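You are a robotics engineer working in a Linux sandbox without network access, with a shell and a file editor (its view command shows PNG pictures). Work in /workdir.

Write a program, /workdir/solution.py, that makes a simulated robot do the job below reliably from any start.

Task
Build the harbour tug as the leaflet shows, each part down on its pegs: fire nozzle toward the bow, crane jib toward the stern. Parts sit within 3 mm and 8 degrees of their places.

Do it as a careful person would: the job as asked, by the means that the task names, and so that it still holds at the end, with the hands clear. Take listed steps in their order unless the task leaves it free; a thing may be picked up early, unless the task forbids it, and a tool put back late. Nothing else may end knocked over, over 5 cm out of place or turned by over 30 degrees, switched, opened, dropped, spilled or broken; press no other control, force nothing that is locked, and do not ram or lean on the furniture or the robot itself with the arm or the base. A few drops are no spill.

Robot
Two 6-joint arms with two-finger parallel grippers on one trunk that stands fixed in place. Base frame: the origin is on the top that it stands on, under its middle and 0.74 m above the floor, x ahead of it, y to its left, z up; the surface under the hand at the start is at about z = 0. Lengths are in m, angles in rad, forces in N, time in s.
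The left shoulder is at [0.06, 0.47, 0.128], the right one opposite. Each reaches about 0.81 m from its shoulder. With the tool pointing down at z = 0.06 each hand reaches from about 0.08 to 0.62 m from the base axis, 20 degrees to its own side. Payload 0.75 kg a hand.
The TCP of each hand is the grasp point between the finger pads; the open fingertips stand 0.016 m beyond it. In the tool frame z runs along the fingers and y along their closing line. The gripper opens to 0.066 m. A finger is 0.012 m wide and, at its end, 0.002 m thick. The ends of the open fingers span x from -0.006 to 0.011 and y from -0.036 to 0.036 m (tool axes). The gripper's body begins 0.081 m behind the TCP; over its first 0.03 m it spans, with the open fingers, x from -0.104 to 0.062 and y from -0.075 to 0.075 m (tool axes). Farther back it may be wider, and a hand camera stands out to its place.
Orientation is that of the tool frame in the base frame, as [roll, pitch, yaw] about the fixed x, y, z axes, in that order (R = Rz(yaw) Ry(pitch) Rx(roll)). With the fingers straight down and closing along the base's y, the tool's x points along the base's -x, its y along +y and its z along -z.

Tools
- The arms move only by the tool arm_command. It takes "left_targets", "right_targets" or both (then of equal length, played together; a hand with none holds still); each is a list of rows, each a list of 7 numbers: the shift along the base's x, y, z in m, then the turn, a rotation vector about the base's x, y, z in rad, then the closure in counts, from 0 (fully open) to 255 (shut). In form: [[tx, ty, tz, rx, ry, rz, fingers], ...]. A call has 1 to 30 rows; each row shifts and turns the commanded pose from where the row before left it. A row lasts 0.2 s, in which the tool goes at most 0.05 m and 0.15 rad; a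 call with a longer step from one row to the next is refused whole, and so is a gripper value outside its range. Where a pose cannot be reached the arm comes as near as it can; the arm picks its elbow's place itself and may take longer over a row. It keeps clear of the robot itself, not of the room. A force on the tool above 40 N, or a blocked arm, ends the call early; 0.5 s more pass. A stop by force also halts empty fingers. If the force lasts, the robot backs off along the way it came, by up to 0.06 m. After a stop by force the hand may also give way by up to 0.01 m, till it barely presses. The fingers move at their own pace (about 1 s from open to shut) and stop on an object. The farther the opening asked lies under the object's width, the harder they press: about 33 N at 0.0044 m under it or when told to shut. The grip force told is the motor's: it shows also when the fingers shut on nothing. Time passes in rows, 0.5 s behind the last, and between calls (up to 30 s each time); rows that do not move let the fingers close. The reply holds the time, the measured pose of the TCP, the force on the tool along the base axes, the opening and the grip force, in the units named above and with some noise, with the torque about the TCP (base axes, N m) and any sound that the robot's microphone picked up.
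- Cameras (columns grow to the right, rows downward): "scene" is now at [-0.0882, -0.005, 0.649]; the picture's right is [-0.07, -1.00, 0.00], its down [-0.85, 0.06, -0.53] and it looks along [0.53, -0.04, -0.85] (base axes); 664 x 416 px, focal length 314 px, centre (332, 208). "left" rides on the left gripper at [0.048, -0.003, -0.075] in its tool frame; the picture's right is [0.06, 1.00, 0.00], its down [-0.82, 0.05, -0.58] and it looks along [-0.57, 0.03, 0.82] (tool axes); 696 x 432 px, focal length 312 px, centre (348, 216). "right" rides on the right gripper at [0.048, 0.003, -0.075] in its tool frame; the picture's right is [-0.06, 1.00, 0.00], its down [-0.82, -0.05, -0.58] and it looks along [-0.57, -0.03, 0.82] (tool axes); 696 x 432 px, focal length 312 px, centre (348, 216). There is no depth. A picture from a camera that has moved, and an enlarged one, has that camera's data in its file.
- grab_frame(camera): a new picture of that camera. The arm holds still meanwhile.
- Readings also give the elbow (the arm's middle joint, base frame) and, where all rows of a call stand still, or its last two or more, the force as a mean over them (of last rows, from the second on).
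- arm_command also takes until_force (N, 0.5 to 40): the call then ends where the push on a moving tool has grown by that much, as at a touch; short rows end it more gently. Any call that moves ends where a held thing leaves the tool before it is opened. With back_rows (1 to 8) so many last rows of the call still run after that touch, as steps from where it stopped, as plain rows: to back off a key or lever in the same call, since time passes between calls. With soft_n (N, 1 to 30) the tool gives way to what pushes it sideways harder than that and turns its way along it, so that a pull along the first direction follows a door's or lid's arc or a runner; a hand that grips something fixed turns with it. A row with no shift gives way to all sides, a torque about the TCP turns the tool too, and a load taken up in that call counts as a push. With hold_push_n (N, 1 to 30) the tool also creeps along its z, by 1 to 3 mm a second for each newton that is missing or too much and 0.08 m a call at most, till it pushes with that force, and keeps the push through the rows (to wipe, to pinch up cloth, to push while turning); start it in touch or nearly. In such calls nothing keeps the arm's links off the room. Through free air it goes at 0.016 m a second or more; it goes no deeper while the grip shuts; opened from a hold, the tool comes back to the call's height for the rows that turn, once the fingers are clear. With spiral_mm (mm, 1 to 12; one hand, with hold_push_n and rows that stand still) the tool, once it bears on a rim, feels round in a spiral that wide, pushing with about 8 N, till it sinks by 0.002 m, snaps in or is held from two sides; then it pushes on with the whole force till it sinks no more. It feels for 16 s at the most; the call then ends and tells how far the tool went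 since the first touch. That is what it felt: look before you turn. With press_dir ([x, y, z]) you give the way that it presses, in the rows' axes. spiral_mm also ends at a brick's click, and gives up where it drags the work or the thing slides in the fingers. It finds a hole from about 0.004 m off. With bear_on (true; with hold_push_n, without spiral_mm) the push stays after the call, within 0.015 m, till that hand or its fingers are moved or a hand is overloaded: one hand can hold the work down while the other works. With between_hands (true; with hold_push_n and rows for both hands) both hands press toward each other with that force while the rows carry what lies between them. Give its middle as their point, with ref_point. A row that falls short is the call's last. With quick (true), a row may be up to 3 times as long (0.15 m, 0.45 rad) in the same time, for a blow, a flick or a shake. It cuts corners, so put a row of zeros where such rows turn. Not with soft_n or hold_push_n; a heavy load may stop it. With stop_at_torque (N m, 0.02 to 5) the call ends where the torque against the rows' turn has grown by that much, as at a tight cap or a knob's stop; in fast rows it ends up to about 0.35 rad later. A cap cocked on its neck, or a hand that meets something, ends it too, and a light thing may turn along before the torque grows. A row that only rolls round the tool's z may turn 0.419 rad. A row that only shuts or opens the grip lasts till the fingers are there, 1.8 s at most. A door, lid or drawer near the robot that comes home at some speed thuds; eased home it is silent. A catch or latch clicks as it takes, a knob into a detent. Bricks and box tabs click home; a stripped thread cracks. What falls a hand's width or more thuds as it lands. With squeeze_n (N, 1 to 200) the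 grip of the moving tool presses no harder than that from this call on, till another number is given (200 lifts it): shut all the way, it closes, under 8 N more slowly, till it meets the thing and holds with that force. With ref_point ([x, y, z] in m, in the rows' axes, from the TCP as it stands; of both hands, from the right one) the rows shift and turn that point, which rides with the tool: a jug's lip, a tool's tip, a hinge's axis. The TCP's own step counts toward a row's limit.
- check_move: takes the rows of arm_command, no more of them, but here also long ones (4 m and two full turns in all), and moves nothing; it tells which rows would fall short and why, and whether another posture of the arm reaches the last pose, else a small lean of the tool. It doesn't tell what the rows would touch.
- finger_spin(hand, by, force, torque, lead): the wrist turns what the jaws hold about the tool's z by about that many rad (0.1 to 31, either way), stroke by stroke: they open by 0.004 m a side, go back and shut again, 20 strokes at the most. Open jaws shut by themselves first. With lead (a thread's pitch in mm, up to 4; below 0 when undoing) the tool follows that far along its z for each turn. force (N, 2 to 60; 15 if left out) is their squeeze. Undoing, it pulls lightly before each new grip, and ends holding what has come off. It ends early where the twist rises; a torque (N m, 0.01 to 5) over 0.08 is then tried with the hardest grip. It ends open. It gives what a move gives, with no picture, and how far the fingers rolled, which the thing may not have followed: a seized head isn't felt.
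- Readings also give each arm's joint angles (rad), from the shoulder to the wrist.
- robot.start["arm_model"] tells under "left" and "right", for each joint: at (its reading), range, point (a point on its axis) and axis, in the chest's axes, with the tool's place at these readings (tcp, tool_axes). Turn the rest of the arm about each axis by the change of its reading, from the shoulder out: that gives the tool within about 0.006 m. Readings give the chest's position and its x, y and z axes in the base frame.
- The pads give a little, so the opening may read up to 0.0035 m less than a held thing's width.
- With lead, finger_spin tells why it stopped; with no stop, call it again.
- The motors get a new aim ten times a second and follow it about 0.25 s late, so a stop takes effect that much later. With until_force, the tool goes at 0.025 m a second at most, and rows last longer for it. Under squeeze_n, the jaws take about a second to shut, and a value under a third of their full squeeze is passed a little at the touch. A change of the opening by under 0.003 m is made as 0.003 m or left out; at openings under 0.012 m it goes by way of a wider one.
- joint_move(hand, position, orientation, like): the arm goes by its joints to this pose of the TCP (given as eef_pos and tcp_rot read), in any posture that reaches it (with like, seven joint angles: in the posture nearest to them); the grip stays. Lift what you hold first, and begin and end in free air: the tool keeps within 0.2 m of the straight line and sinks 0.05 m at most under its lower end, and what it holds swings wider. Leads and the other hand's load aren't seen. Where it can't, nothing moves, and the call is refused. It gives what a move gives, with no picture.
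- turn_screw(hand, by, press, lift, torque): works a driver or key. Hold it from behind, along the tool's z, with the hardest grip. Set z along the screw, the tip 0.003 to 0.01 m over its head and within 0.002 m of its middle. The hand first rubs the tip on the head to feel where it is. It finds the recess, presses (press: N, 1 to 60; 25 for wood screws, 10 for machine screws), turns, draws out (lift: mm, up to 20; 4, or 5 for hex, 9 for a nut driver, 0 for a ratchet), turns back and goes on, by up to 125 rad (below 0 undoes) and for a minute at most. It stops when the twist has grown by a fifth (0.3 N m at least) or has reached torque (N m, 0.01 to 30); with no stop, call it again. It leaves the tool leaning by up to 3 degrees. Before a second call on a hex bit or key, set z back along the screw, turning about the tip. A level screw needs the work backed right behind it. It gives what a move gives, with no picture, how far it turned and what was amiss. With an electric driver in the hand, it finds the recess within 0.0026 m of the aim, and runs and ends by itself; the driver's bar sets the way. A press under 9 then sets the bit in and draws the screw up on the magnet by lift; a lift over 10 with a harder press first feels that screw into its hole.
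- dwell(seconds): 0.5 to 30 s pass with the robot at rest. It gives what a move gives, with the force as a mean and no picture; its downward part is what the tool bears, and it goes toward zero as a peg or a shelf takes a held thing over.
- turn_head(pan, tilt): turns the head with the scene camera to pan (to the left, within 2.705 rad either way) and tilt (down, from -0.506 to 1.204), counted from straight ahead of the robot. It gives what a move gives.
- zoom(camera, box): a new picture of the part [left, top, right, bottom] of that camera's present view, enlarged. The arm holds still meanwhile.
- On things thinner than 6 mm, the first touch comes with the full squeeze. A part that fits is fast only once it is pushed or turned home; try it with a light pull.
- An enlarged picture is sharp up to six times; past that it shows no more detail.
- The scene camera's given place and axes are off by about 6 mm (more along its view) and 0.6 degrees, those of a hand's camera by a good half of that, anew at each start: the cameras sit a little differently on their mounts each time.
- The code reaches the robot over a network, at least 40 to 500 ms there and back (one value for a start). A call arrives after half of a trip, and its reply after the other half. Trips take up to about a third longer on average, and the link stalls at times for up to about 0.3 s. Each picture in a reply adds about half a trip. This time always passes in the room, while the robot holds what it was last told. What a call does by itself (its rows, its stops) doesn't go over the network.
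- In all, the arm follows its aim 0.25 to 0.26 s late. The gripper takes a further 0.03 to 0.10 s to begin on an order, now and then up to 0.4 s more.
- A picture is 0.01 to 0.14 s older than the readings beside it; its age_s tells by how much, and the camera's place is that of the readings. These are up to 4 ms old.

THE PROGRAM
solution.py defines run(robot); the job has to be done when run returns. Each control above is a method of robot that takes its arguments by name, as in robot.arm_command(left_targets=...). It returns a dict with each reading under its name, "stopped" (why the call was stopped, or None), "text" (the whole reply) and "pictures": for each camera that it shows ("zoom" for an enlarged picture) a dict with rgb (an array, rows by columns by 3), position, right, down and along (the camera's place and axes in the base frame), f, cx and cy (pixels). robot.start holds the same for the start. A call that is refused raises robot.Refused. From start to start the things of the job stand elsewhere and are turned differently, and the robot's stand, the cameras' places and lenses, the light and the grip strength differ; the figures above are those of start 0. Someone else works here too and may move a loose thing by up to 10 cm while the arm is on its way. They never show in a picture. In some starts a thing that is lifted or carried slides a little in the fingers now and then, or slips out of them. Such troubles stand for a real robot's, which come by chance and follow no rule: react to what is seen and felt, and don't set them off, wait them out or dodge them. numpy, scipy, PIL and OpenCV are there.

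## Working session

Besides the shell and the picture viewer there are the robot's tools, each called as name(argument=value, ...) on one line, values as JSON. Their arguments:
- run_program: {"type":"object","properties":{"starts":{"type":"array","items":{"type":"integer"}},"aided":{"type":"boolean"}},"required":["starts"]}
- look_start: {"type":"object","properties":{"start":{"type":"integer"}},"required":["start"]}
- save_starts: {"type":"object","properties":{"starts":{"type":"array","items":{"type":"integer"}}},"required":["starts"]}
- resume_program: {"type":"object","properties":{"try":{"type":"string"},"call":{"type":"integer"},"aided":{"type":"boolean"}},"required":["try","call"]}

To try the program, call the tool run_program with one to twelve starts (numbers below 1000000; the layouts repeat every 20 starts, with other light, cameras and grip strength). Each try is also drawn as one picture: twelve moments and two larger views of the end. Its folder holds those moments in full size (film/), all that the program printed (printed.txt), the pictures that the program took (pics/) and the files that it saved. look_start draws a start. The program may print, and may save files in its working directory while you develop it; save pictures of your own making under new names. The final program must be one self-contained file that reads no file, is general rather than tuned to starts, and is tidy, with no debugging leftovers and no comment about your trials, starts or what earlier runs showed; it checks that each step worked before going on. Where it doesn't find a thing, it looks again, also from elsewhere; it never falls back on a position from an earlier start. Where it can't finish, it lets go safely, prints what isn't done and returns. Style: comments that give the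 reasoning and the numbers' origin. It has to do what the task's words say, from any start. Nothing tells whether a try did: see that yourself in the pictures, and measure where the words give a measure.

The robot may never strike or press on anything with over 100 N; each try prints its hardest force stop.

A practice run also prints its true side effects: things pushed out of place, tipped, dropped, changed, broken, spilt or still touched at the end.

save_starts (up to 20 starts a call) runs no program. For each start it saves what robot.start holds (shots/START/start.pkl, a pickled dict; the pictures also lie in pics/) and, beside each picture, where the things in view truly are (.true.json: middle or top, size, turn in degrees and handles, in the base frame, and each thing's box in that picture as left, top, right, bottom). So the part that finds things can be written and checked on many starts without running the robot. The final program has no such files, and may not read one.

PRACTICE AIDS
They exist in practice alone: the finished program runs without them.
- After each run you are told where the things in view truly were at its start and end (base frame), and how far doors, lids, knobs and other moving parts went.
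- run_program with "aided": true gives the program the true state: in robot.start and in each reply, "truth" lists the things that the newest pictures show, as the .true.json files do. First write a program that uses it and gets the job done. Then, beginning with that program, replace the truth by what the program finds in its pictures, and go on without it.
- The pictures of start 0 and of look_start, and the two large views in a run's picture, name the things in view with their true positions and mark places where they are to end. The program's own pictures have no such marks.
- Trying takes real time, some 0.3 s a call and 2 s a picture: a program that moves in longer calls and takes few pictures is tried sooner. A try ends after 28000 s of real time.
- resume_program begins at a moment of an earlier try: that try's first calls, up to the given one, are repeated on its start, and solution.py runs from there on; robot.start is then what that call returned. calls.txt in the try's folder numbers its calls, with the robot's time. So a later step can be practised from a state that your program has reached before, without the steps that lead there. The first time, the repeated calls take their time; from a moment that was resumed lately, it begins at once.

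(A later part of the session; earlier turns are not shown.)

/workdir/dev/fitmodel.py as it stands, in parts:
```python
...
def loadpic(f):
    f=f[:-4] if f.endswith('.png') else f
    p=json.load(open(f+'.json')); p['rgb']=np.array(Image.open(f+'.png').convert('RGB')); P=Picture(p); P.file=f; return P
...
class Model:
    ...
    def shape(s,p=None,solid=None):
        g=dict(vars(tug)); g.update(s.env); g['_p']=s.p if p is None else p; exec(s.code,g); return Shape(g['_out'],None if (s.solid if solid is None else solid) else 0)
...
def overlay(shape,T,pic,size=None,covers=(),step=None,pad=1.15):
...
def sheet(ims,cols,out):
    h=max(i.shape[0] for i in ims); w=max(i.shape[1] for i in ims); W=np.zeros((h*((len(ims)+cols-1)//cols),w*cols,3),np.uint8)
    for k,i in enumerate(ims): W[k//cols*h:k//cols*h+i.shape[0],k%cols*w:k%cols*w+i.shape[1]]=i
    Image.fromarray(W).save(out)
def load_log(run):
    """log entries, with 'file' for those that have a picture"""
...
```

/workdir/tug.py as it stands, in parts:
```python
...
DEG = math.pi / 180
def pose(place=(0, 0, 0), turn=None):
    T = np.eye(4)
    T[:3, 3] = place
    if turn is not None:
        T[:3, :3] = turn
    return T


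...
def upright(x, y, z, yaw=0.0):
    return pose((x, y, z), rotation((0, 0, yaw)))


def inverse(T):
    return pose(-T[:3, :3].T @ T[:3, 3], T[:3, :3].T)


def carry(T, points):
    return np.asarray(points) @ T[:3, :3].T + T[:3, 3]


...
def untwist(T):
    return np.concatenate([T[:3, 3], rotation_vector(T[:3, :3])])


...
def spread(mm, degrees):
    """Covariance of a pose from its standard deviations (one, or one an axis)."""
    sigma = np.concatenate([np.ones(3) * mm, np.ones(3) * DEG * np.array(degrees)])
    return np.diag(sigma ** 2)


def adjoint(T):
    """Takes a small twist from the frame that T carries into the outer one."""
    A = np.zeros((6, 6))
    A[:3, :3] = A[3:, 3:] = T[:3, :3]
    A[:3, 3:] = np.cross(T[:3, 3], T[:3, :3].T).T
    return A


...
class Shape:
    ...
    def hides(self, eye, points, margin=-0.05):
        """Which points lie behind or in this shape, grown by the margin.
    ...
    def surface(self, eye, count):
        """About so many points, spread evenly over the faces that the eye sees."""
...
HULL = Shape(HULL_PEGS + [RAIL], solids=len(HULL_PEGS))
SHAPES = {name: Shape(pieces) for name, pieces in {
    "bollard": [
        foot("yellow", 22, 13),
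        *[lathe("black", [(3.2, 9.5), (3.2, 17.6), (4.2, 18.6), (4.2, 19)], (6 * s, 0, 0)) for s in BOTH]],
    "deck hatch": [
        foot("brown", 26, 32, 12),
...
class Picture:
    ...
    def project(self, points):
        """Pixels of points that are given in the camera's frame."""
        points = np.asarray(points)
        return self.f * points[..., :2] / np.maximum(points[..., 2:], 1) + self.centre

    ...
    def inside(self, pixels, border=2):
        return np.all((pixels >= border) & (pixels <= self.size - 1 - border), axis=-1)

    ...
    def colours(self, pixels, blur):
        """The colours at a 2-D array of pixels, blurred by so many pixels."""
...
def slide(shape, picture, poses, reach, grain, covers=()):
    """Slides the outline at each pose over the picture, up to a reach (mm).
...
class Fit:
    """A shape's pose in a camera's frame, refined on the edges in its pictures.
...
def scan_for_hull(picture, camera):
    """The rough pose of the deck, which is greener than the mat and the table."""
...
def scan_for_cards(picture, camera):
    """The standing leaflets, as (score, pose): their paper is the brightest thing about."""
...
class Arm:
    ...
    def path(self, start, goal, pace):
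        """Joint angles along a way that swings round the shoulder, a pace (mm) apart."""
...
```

View /tmp/a.png

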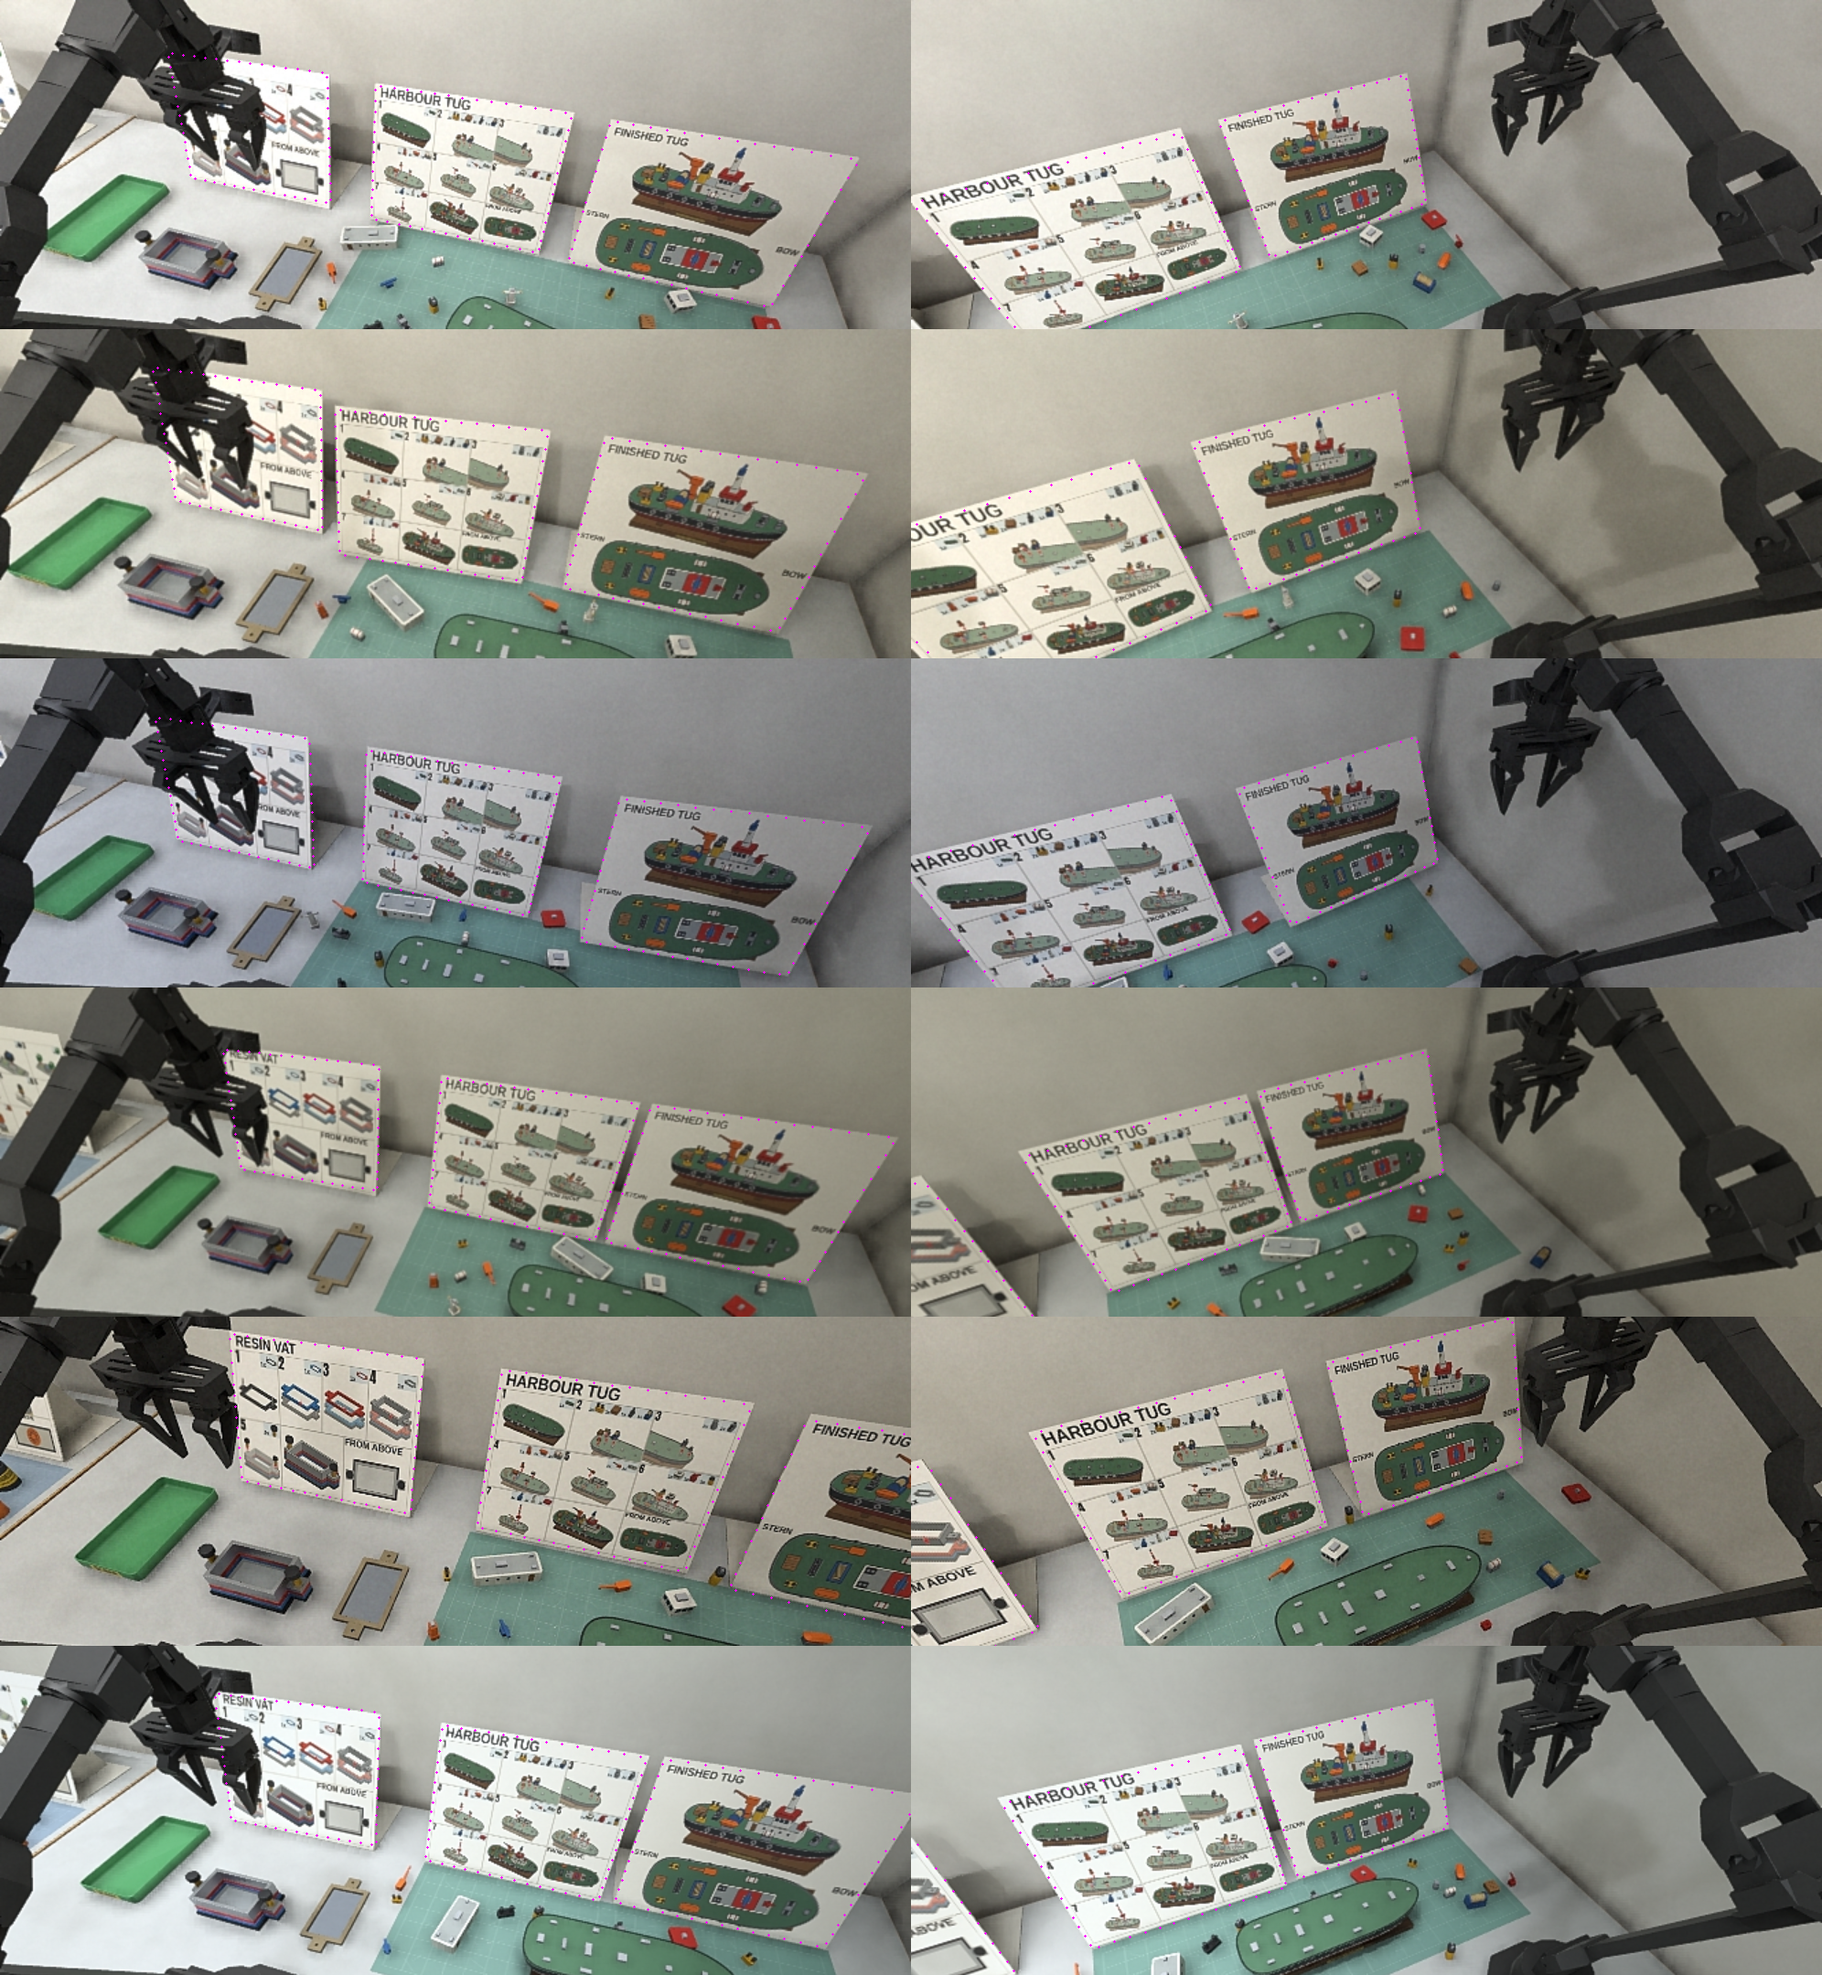

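```bash
cd /workdir && cat > dev/sv.py <<'E'
import sys,time; sys.path[:0]=['/workdir','/workdir/dev']
from fitmodel import *
np.set_printoptions(suppress=True,precision=2,linewidth=170)
def stitch(tiles):
    import copy
    P=copy.copy(tiles[0]); P._blurred={}
    corners=np.array([-t.centre for t in tiles]); low=corners.min(0); at=np.round(corners-low).astype(int)
    P.size=at.max(0)+tiles[0].size; P.centre=-low; P.rgb=np.zeros((*P.size[::-1],3),np.float32)
    for t,(u,v) in zip(tiles,at): P.rgb[v:v+t.size[1],u:u+t.size[0]]=t.rgb
    return P
def truth_of(L):
    return [(t['name'],upright(1000*t['centre'][0],1000*t['centre'][1],0,t['yaw']*DEG)@pose((-SHAPES[t['name']].middle[0],0,0))) for t in L[0]['res']['truth'] if t['name'] in SHAPES]
def load(st):
    L=load_log(f'013_start{st}'); t=L[0]['res']['truth'][0]
    Ht=upright(1000*t['centre'][0],1000*t['centre'][1],66,t['yaw']*DEG); out=[]
    for pan in (0.3,-0.45):
        W=loadpic([e['file'] for e in L[1:] if 'file' in e and e['tag']==('wide',pan)][0])
        M=stitch([loadpic(e['file']) for e in L[1:] if 'file' in e and e['tag']==('tile',pan)])
        g=inverse(W.read)@Ht; sh=adjoint(inverse(g)); D=sh@spread((5,5,8),0.6)@sh.T
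        T,s=scan_for_hull(W,W.read); f=Fit(HULL,[W,M],g,D,(),inverse(W.read)@T,5.0)
        out.append((W,M,Ht@inverse(f.T)))
    return L,Ht,out
if __name__=='__main__':
    D={}
    for st in (20,25,28,33,36,38):
        L,Ht,out=load(st); cards=[T for s,T in scan_for_cards(out[0][0],out[0][2])]
        for W,M,cam in out:
            print(st,M.size,M.f/W.f,untwist(inverse(W.read)@cam)/[1,1,1,DEG,DEG,DEG]); M._blurred={}; M.rgb=M.rgb.astype(np.uint8)
        D[st]=dict(truth=truth_of(L),hull=Ht,cards=cards,views=[(M,cam) for W,M,cam in out])
    pickle.dump(D,open('dev/survey.pkl','wb'))
E
python3 dev/sv.py
```

```text
20 [1328 1248] 3.999624483665039 [-6.74 -0.12 -1.37 -0.32  0.28  0.  ]
20 [1328 1248] 3.999624483665039 [-4.06 -0.51 -0.64 -0.24  0.06  0.06]
25 [1992 1248] 4.0 [-4.38  3.33  8.8   0.01  0.05  0.1 ]
25 [1328 1248] 4.0 [-1.21  2.58  9.54  0.01 -0.07  0.19]
28 [1328 1248] 4.0 [-1.79 -0.42  9.71  0.48  0.42  0.26]
28 [1328 1248] 4.0 [-1.75  2.01  8.73  0.64  0.35  0.43]
33 [1328 1248] 3.9996171516079637 [-0.7  -5.83 -5.69 -0.65 -0.24  0.63]
33 [1328 1248] 3.9996171516079637 [ 3.13 -6.29 -5.95 -0.7  -0.53  0.64]
36 [1992 1248] 4.0 [-2.29 -5.01  2.05 -0.54 -1.05  0.08]
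36 [1992 1248] 4.0 [-1.23 -4.01  2.49 -0.55 -1.04  0.04]
38 [1328 1248] 4.0 [ -0.03 -52.59  11.87  -3.71  -0.16   1.08]
38 [1328 1248] 4.0 [-25.59 -36.59   3.76  -2.68   1.53  -0.45]
```

```bash
cd /workdir && cat > /tmp/t.py <<'E'
import sys; sys.path[:0]=['/workdir','/workdir/dev']
from sv import *
L=load_log('013_start38'); t=L[0]['res']['truth'][0]
Ht=upright(1000*t['centre'][0],1000*t['centre'][1],66,t['yaw']*DEG); ims=[]
for pan in (0.3,-0.45):
        W=loadpic([e['file'] for e in L[1:] if 'file' in e and e['tag']==('wide',pan)][0])
        M=stitch([loadpic(e['file']) for e in L[1:] if 'file' in e and e['tag']==('tile',pan)])
        g=inverse(W.read)@Ht; sh=adjoint(inverse(g)); D=sh@spread((5,5,8),0.6)@sh.T
        T,s=scan_for_hull(W,W.read); st=inverse(W.read)@T
        for pics,r in (([W],5),([W,M],5),([M],5),([M],3)):
            f=Fit(HULL,pics,g,D,(),st,r); print(len(pics),r,f.quality,untwist(inverse(W.read)@Ht@inverse(f.T))/[1,1,1,DEG,DEG,DEG])
            if len(pics)==2: ims.append(overlay(HULL,f.T,M,800,step=1.5))
        f=Fit(HULL,[W],g,D,(),st,5);f=Fit(HULL,[M],g,D,(),f.T,1); print('two',f.quality,untwist(inverse(W.read)@Ht@inverse(f.T))/[1,1,1,DEG,DEG,DEG]);ims.append(overlay(HULL,f.T,M,800,step=1.5))
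sheet([i[150:650] for i in ims],2,'/tmp/a.png')
E
python3 /tmp/t.py
```

```text
1 5 0.7642859240423212 [-1.08 -2.67  2.11 -0.   -0.31  0.31]
2 5 0.6511663376904082 [ -0.03 -52.59  11.87  -3.71  -0.16   1.08]
1 5 0.5146992677119735 [  4.69 -51.87  12.84  -3.73  -0.51   0.84]
1 3 0.5172112473545861 [  5.2  -51.67  12.73  -3.72  -0.56   0.83]
two 0.7297126862847443 [-5.5  -1.82  3.3   0.    0.04  0.2 ]
1 5 0.7507164149685757 [-1.82 -0.38  1.48 -0.04 -0.21  0.15]
2 5 0.6059285525266846 [-25.59 -36.59   3.76  -2.68   1.53  -0.45]
1 5 0.5160162972331498 [-37.03 -54.37   7.83  -3.96   2.33  -0.87]
1 3 0.4960127302694181 [-39.55 -45.51   8.12  -3.31   2.53  -0.63]
two 0.7068107652125458 [-0.57  1.5   1.75  0.06 -0.3   0.21]
```

View /tmp/a.png

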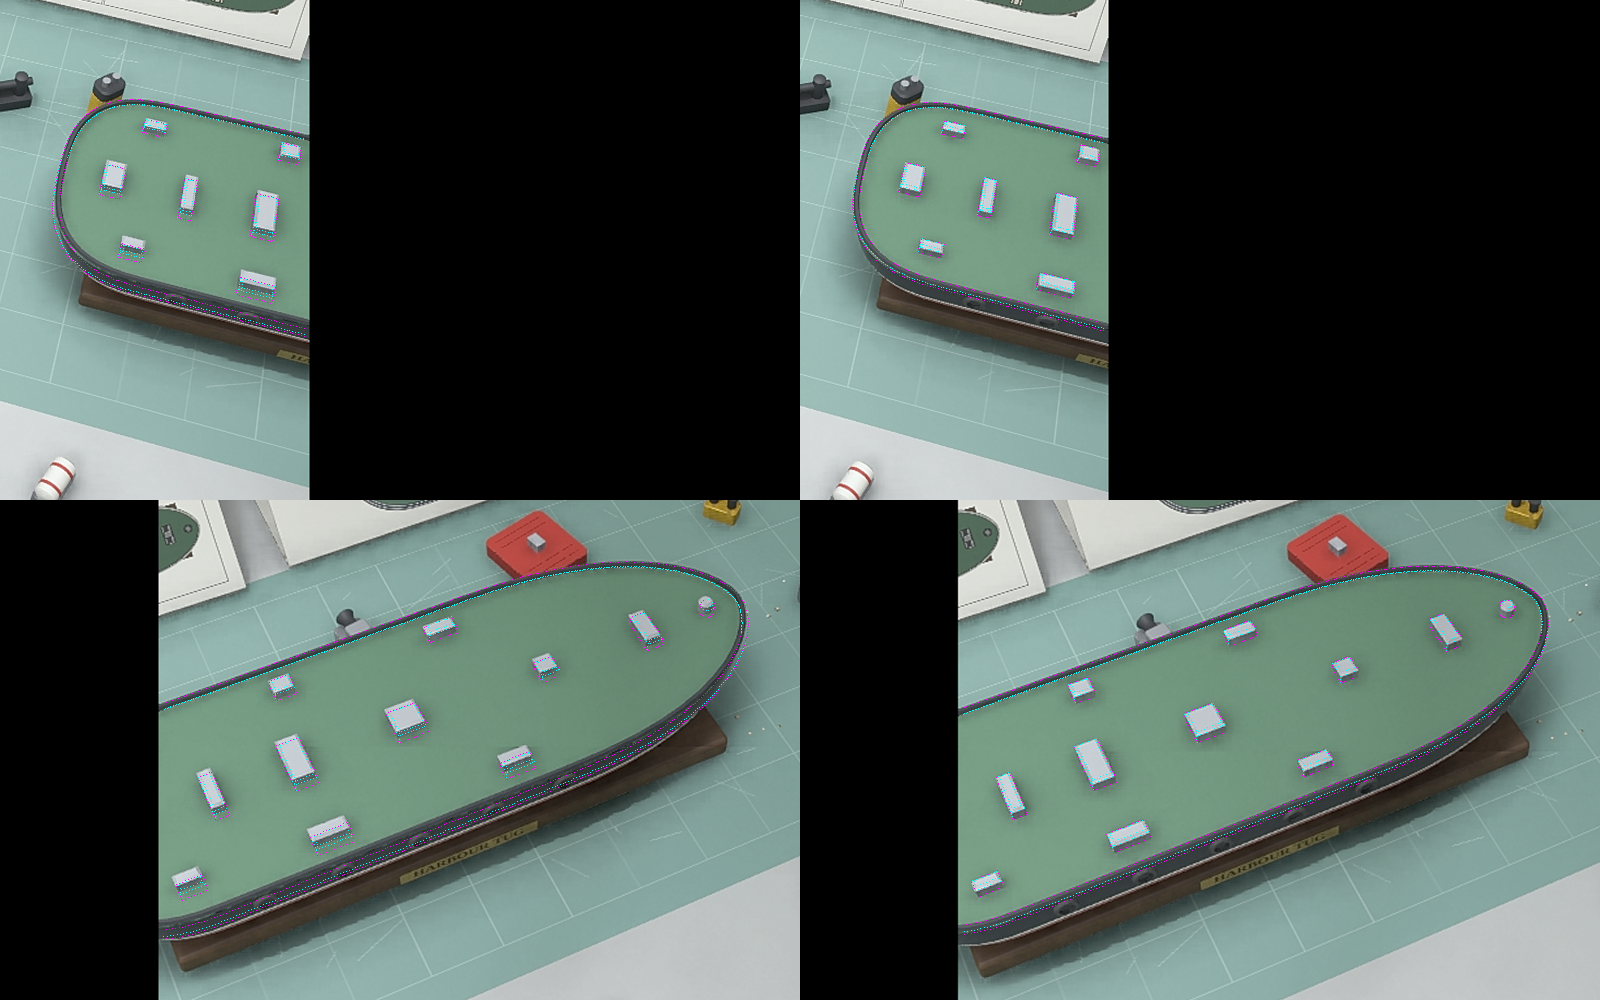

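```bash
cd /workdir && python3 - <<'E'
s=open('dev/sv.py').read()
s=s.replace("f=Fit(HULL,[W,M],g,D,(),inverse(W.read)@T,5.0)","f=Fit(HULL,[W],g,D,(),inverse(W.read)@T,5.0); f=Fit(HULL,[M],g,D,(),f.T,1.0)")
open('dev/sv.py','w').write(s)
E
python3 dev/sv.py | tail -2; cat > dev/col1.py <<'E'
import sys; sys.path[:0]=['/workdir','/workdir/dev']
from sv import *
D=pickle.load(open('dev/survey.pkl','rb'))
def crop(P,pixels,border):
    import copy
    Q=copy.copy(P); lo=np.floor(pixels.min(0)-border).astype(int).clip(0,P.size); hi=np.ceil(pixels.max(0)+border).astype(int).clip(0,P.size)
    Q.rgb=P.rgb[lo[1]:hi[1],lo[0]:hi[0]].astype(np.float32); Q.centre=P.centre-lo; Q.size=hi-lo; Q._blurred={}; return Q
rows=[]; offs=[]
for st,d in D.items():
    for M,cam in d['views']:
        for name,W in d['truth']:
            sh=SHAPES[name]; g=inverse(cam)@W; px=M.project(carry(g,sh.corners))
            if not M.inside(px,30).all(): continue
            Q=crop(M,px,60); s,T=slide(sh,Q,[g],14,0.6)[0]; f=Fit(sh,[Q],T,spread((3,3,1),(0.3,0.3,2)),(),T,0.8)
            offs.append((st,name,f.quality,*((cam@f.T)[:3,3]-W[:3,3])))
            if f.quality<0.5: continue
            eye=inverse(f.T)[:3,3]; p,face=sh.surface(eye,150); k=~sh.hides(eye,p); p,face=p[k],face[k]
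            c=Q.colours(Q.project(carry(f.T,p))[None],0.5)[0]; bg=np.median(Q.rgb.reshape(-1,3),0)
            for cc,ff in zip(c,face): rows.append((st,sh.paints[ff],sh.normals[ff,2],*cc,*bg))
R=np.array(rows); pickle.dump(R,open('/tmp/cols.pkl','wb'))
O=np.array([o[2:] for o in offs]); print(len(O),'q pct',np.percentile(O[:,0],[0,5,25,50,75]),'off',np.abs(O[O[:,0]>.5,1:]).max(0),O[O[:,0]>.5,1:].std(0))
print([(o[0],o[1],round(o[2],2)) for o in offs if o[2]<0.5])
def feat(c): l=np.log(c+8); return np.c_[l[:,0]-l[:,1],l[:,1]-l[:,2],np.log(c.max(1)+8)]
F=feat(R[:,3:6]); B=feat(R[:,6:9]); mat=B[:,0]<-0.15
print('mat',np.percentile(B[mat],[2,50,98],axis=0).T.ravel(),'\ntable',np.percentile(B[~mat],[2,50,98],axis=0).T.ravel())
for name,k in PAINT_INDEX.items():
    for lab,m in (('top',R[:,2]>0.6),('side',R[:,2]<=0.6)):
        m=m&(R[:,1]==k)
        if m.sum()<10: continue
        G=F[m].copy(); G[:,2]-=B[m,2]+np.where(mat[m],0.2,0)
        q=np.percentile(G,[16,50,84],axis=0); print('%-8s %-4s %5d'%(name,lab,m.sum()),q[1],(q[2]-q[0])/2,np.median(R[m,3:6],0))
E
python3 dev/col1.py
```

```text
38 [1328 1248] 4.0 [-5.5  -1.82  3.3   0.    0.04  0.2 ]
38 [1328 1248] 4.0 [-0.57  1.5   1.75  0.06 -0.3   0.21]
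102 q pct [0.45 0.66 0.7  0.73 0.75] off [2.03 1.65 1.89] [0.75 0.66 0.53]
[(25, 'anchor windlass', np.float64(0.45))]
mat [-0.28 -0.23 -0.2  -0.01  0.08  0.12  4.62  4.88  5.18] 
table [-0.07  0.    0.03 -0.05  0.04  0.09  4.71  5.15  5.38]
yellow   top    489 [ 0.22  0.86 -0.18] [0.03 0.23 0.16] [134.71 107.09  43.06]
yellow   side  1100 [ 0.22  1.02 -0.31] [0.04 0.26 0.2 ] [106.19  84.69  26.43]
black    top   1186 [-0.01  0.01 -0.99] [0.03 0.04 0.19] [52.59 53.84 52.55]
black    side   751 [-0.    0.04 -1.32] [0.13 0.21 0.28] [34.53 34.26 30.53]
brown    top    719 [ 0.32  0.42 -0.18] [0.02 0.06 0.1 ] [117.31  81.33  50.89]
brown    side   256 [ 0.27  0.39 -0.71] [0.05 0.08 0.15] [61.06 44.71 28.  ]
blue     top    157 [-0.35 -0.36 -0.49] [0.08 0.06 0.31] [37.35 56.41 83.57]
blue     side   197 [-0.42 -0.36 -0.58] [0.08 0.04 0.16] [28.1  46.54 70.14]
tan      top    155 [0.14 0.36 0.04] [0.02 0.05 0.07] [145.81 127.51  89.49]
tan      side    87 [ 0.12  0.32 -0.18] [0.03 0.1  0.22] [113.59  99.88  71.47]
grey     top    766 [-0.02  0.   -0.24] [0.02 0.05 0.24] [101.05 102.6  103.09]
grey     side  1078 [-0.05  0.01 -0.74] [0.04 0.04 0.18] [61.94 65.52 64.95]
white    top    338 [0.02 0.05 0.22] [0.03 0.05 0.07] [203.95 198.27 193.28]
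white    side   440 [-0.01  0.07 -0.1 ] [0.04 0.05 0.23] [144.72 144.15 136.93]
red      top    129 [ 0.7   0.08 -0.11] [0.27 0.04 0.12] [127.59  63.33  56.25]
red      side   119 [ 0.89  0.09 -0.44] [0.27 0.03 0.18] [82.96 27.1  23.49]
orange   top   1309 [0.68 0.77 0.21] [0.06 0.16 0.1 ] [190.33  93.42  38.76]
orange   side   659 [ 0.64  0.64 -0.4 ] [0.06 0.17 0.2 ] [114.18  56.96  24.91]
peg      top     83 [-0.01 -0.   -0.04] [0.04 0.03 0.08] [163.54 163.44 165.63]
peg      side    42 [ 0.08  0.02 -0.55] [0.11 0.06 0.14] [92.97 83.46 83.61]
roofing  top    175 [-0.02  0.03 -0.09] [0.02 0.05 0.08] [162.34 166.04 159.35]
```

```bash
cd /workdir && cat > dev/blob1.py <<'E'
import sys; sys.path[:0]=['/workdir','/workdir/dev']
from sv import *
D=pickle.load(open('dev/survey.pkl','rb'))
def tints(rgb):
    top=rgb.max(-1)+10.0
    return np.stack([(rgb[...,0]-rgb[...,1])/top,(rgb[...,1]-rgb[...,2])/top,np.log(top)],-1)
def fg(P,cam):
    k=0.5
    im=cv2.resize(P.rgb.astype(np.float32),None,fx=k,fy=k,interpolation=cv2.INTER_AREA); im=cv2.GaussianBlur(im,(0,0),0.8)
    bg=tints(cv2.medianBlur(im.astype(np.uint8),61).astype(np.float32)); t=tints(im)
    d=[]
    for sx,sy in ((0,0),(10,0),(-10,0),(0,10),(0,-10)):
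        e=t-np.roll(bg,(sy,sx),(0,1)); d.append(np.sqrt((e[...,0]**2+e[...,1]**2)/0.1**2+np.where(e[...,2]>0,e[...,2]/0.15,e[...,2]/0.3)**2))
    d=np.min(d,0); m=(d>1).astype(np.uint8)
    m=cv2.morphologyEx(m,cv2.MORPH_OPEN,np.ones((2,2))); m=cv2.morphologyEx(m,cv2.MORPH_CLOSE,np.ones((5,5)))
    out=im.copy(); c,_=cv2.findContours(m,cv2.RETR_LIST,cv2.CHAIN_APPROX_NONE); out=out.astype(np.uint8); cv2.drawContours(out,c,-1,(255,0,255),1); return out
ims=[fg(M,cam) for st in (20,33,38) for M,cam in D[st]['views']]
sheet([ims[i] for i in (0,2,4,1,3,5)],3,'/tmp/a.png')
E
python3 dev/blob1.py
```

```text
(no output)
```

View /tmp/a.png

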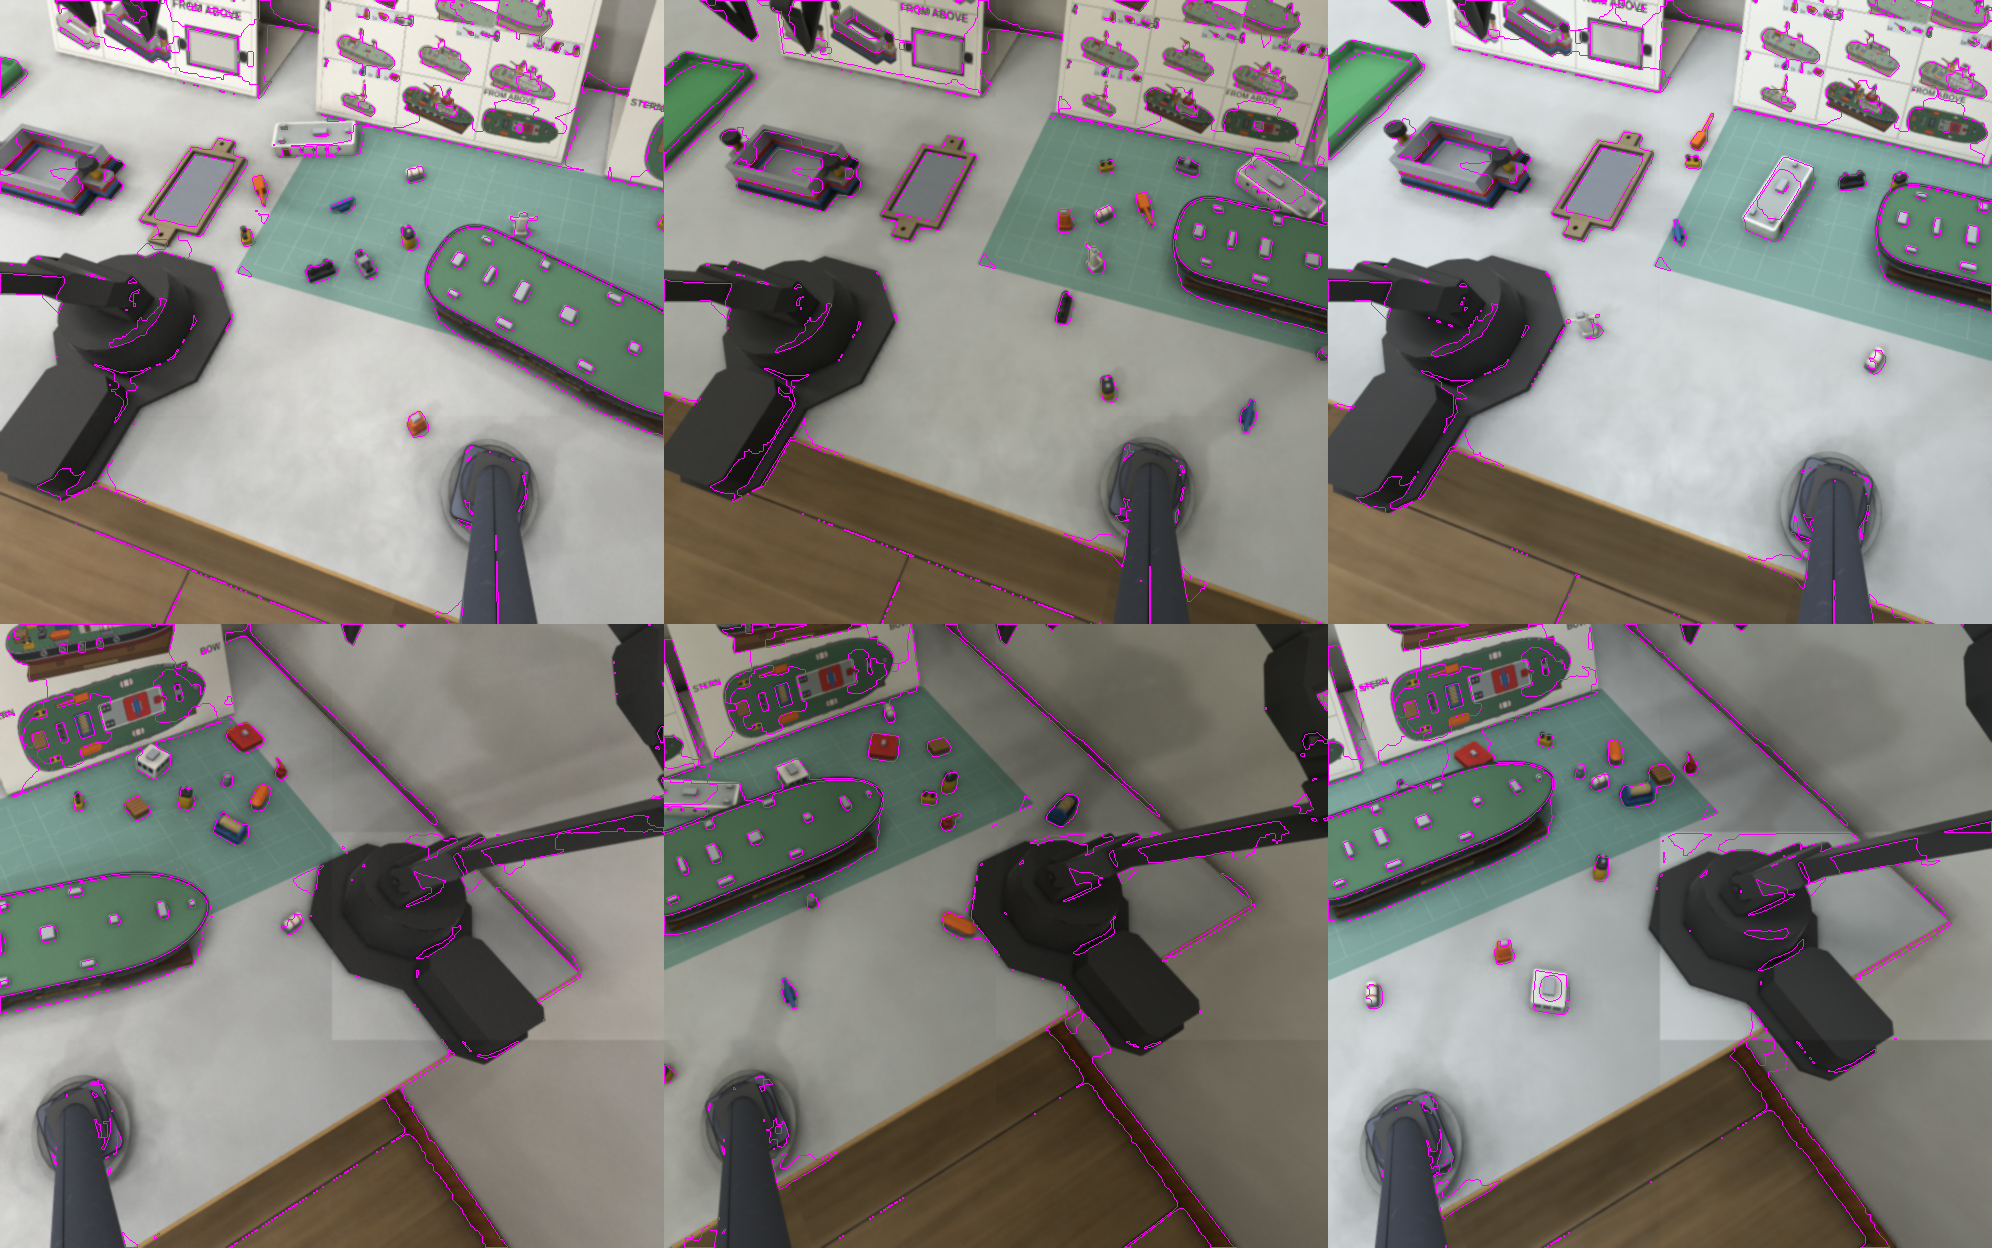

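```bash
cd /workdir && cat > /tmp/t.py <<'E'
import sys; sys.path[:0]=['/workdir','/workdir/dev']
from sv import *
D=pickle.load(open('dev/survey.pkl','rb'))
ims=[]
def top(M,cam,T,z,half,k):
    M.rgb=M.rgb.astype(np.float32)
    xs=np.arange(half[0],-half[0],-1/k); ys=np.arange(half[1],-half[1],-1/k)
    X=np.stack(np.broadcast_arrays(xs[:,None],ys[None],z+0*xs[:,None]),-1)
    im=M.colours(M.project(carry(inverse(cam)@T,X)),0.5); im=(255*(im/255)**0.55).astype(np.uint8)
    for v in range(-200,201,20):
        c=(255,255,0) if v%100==0 else (0,160,255)
        u=int((half[1]-v)*k); w=int((half[0]-v)*k)
        if 0<=u<im.shape[1]: im[::4,u]=c
        if 0<=w<im.shape[0]: im[w,::4]=c
    return im
d=D[36]
ims.append(top(*d['views'][0],pose((60,470,0)),0,(160,160),2))
ims.append(top(*d['views'][1],pose((60,-470,0)),0,(160,160),2))
ims.append(top(*d['views'][1],pose((0,0,0)),0,(160,160),2))
ims.append(top(*d['views'][0],pose((60,470,0)),85,(160,160),2))
ims.append(top(*d['views'][1],d['hull']@pose((80,0,-66)),0,(160,160),2))
ims.append(top(*d['views'][1],d['hull']@pose((80,0,-66)),14,(160,160),2))
sheet(ims,3,'/tmp/a.png')
E
python3 /tmp/t.py
```

```text
(no output)
```

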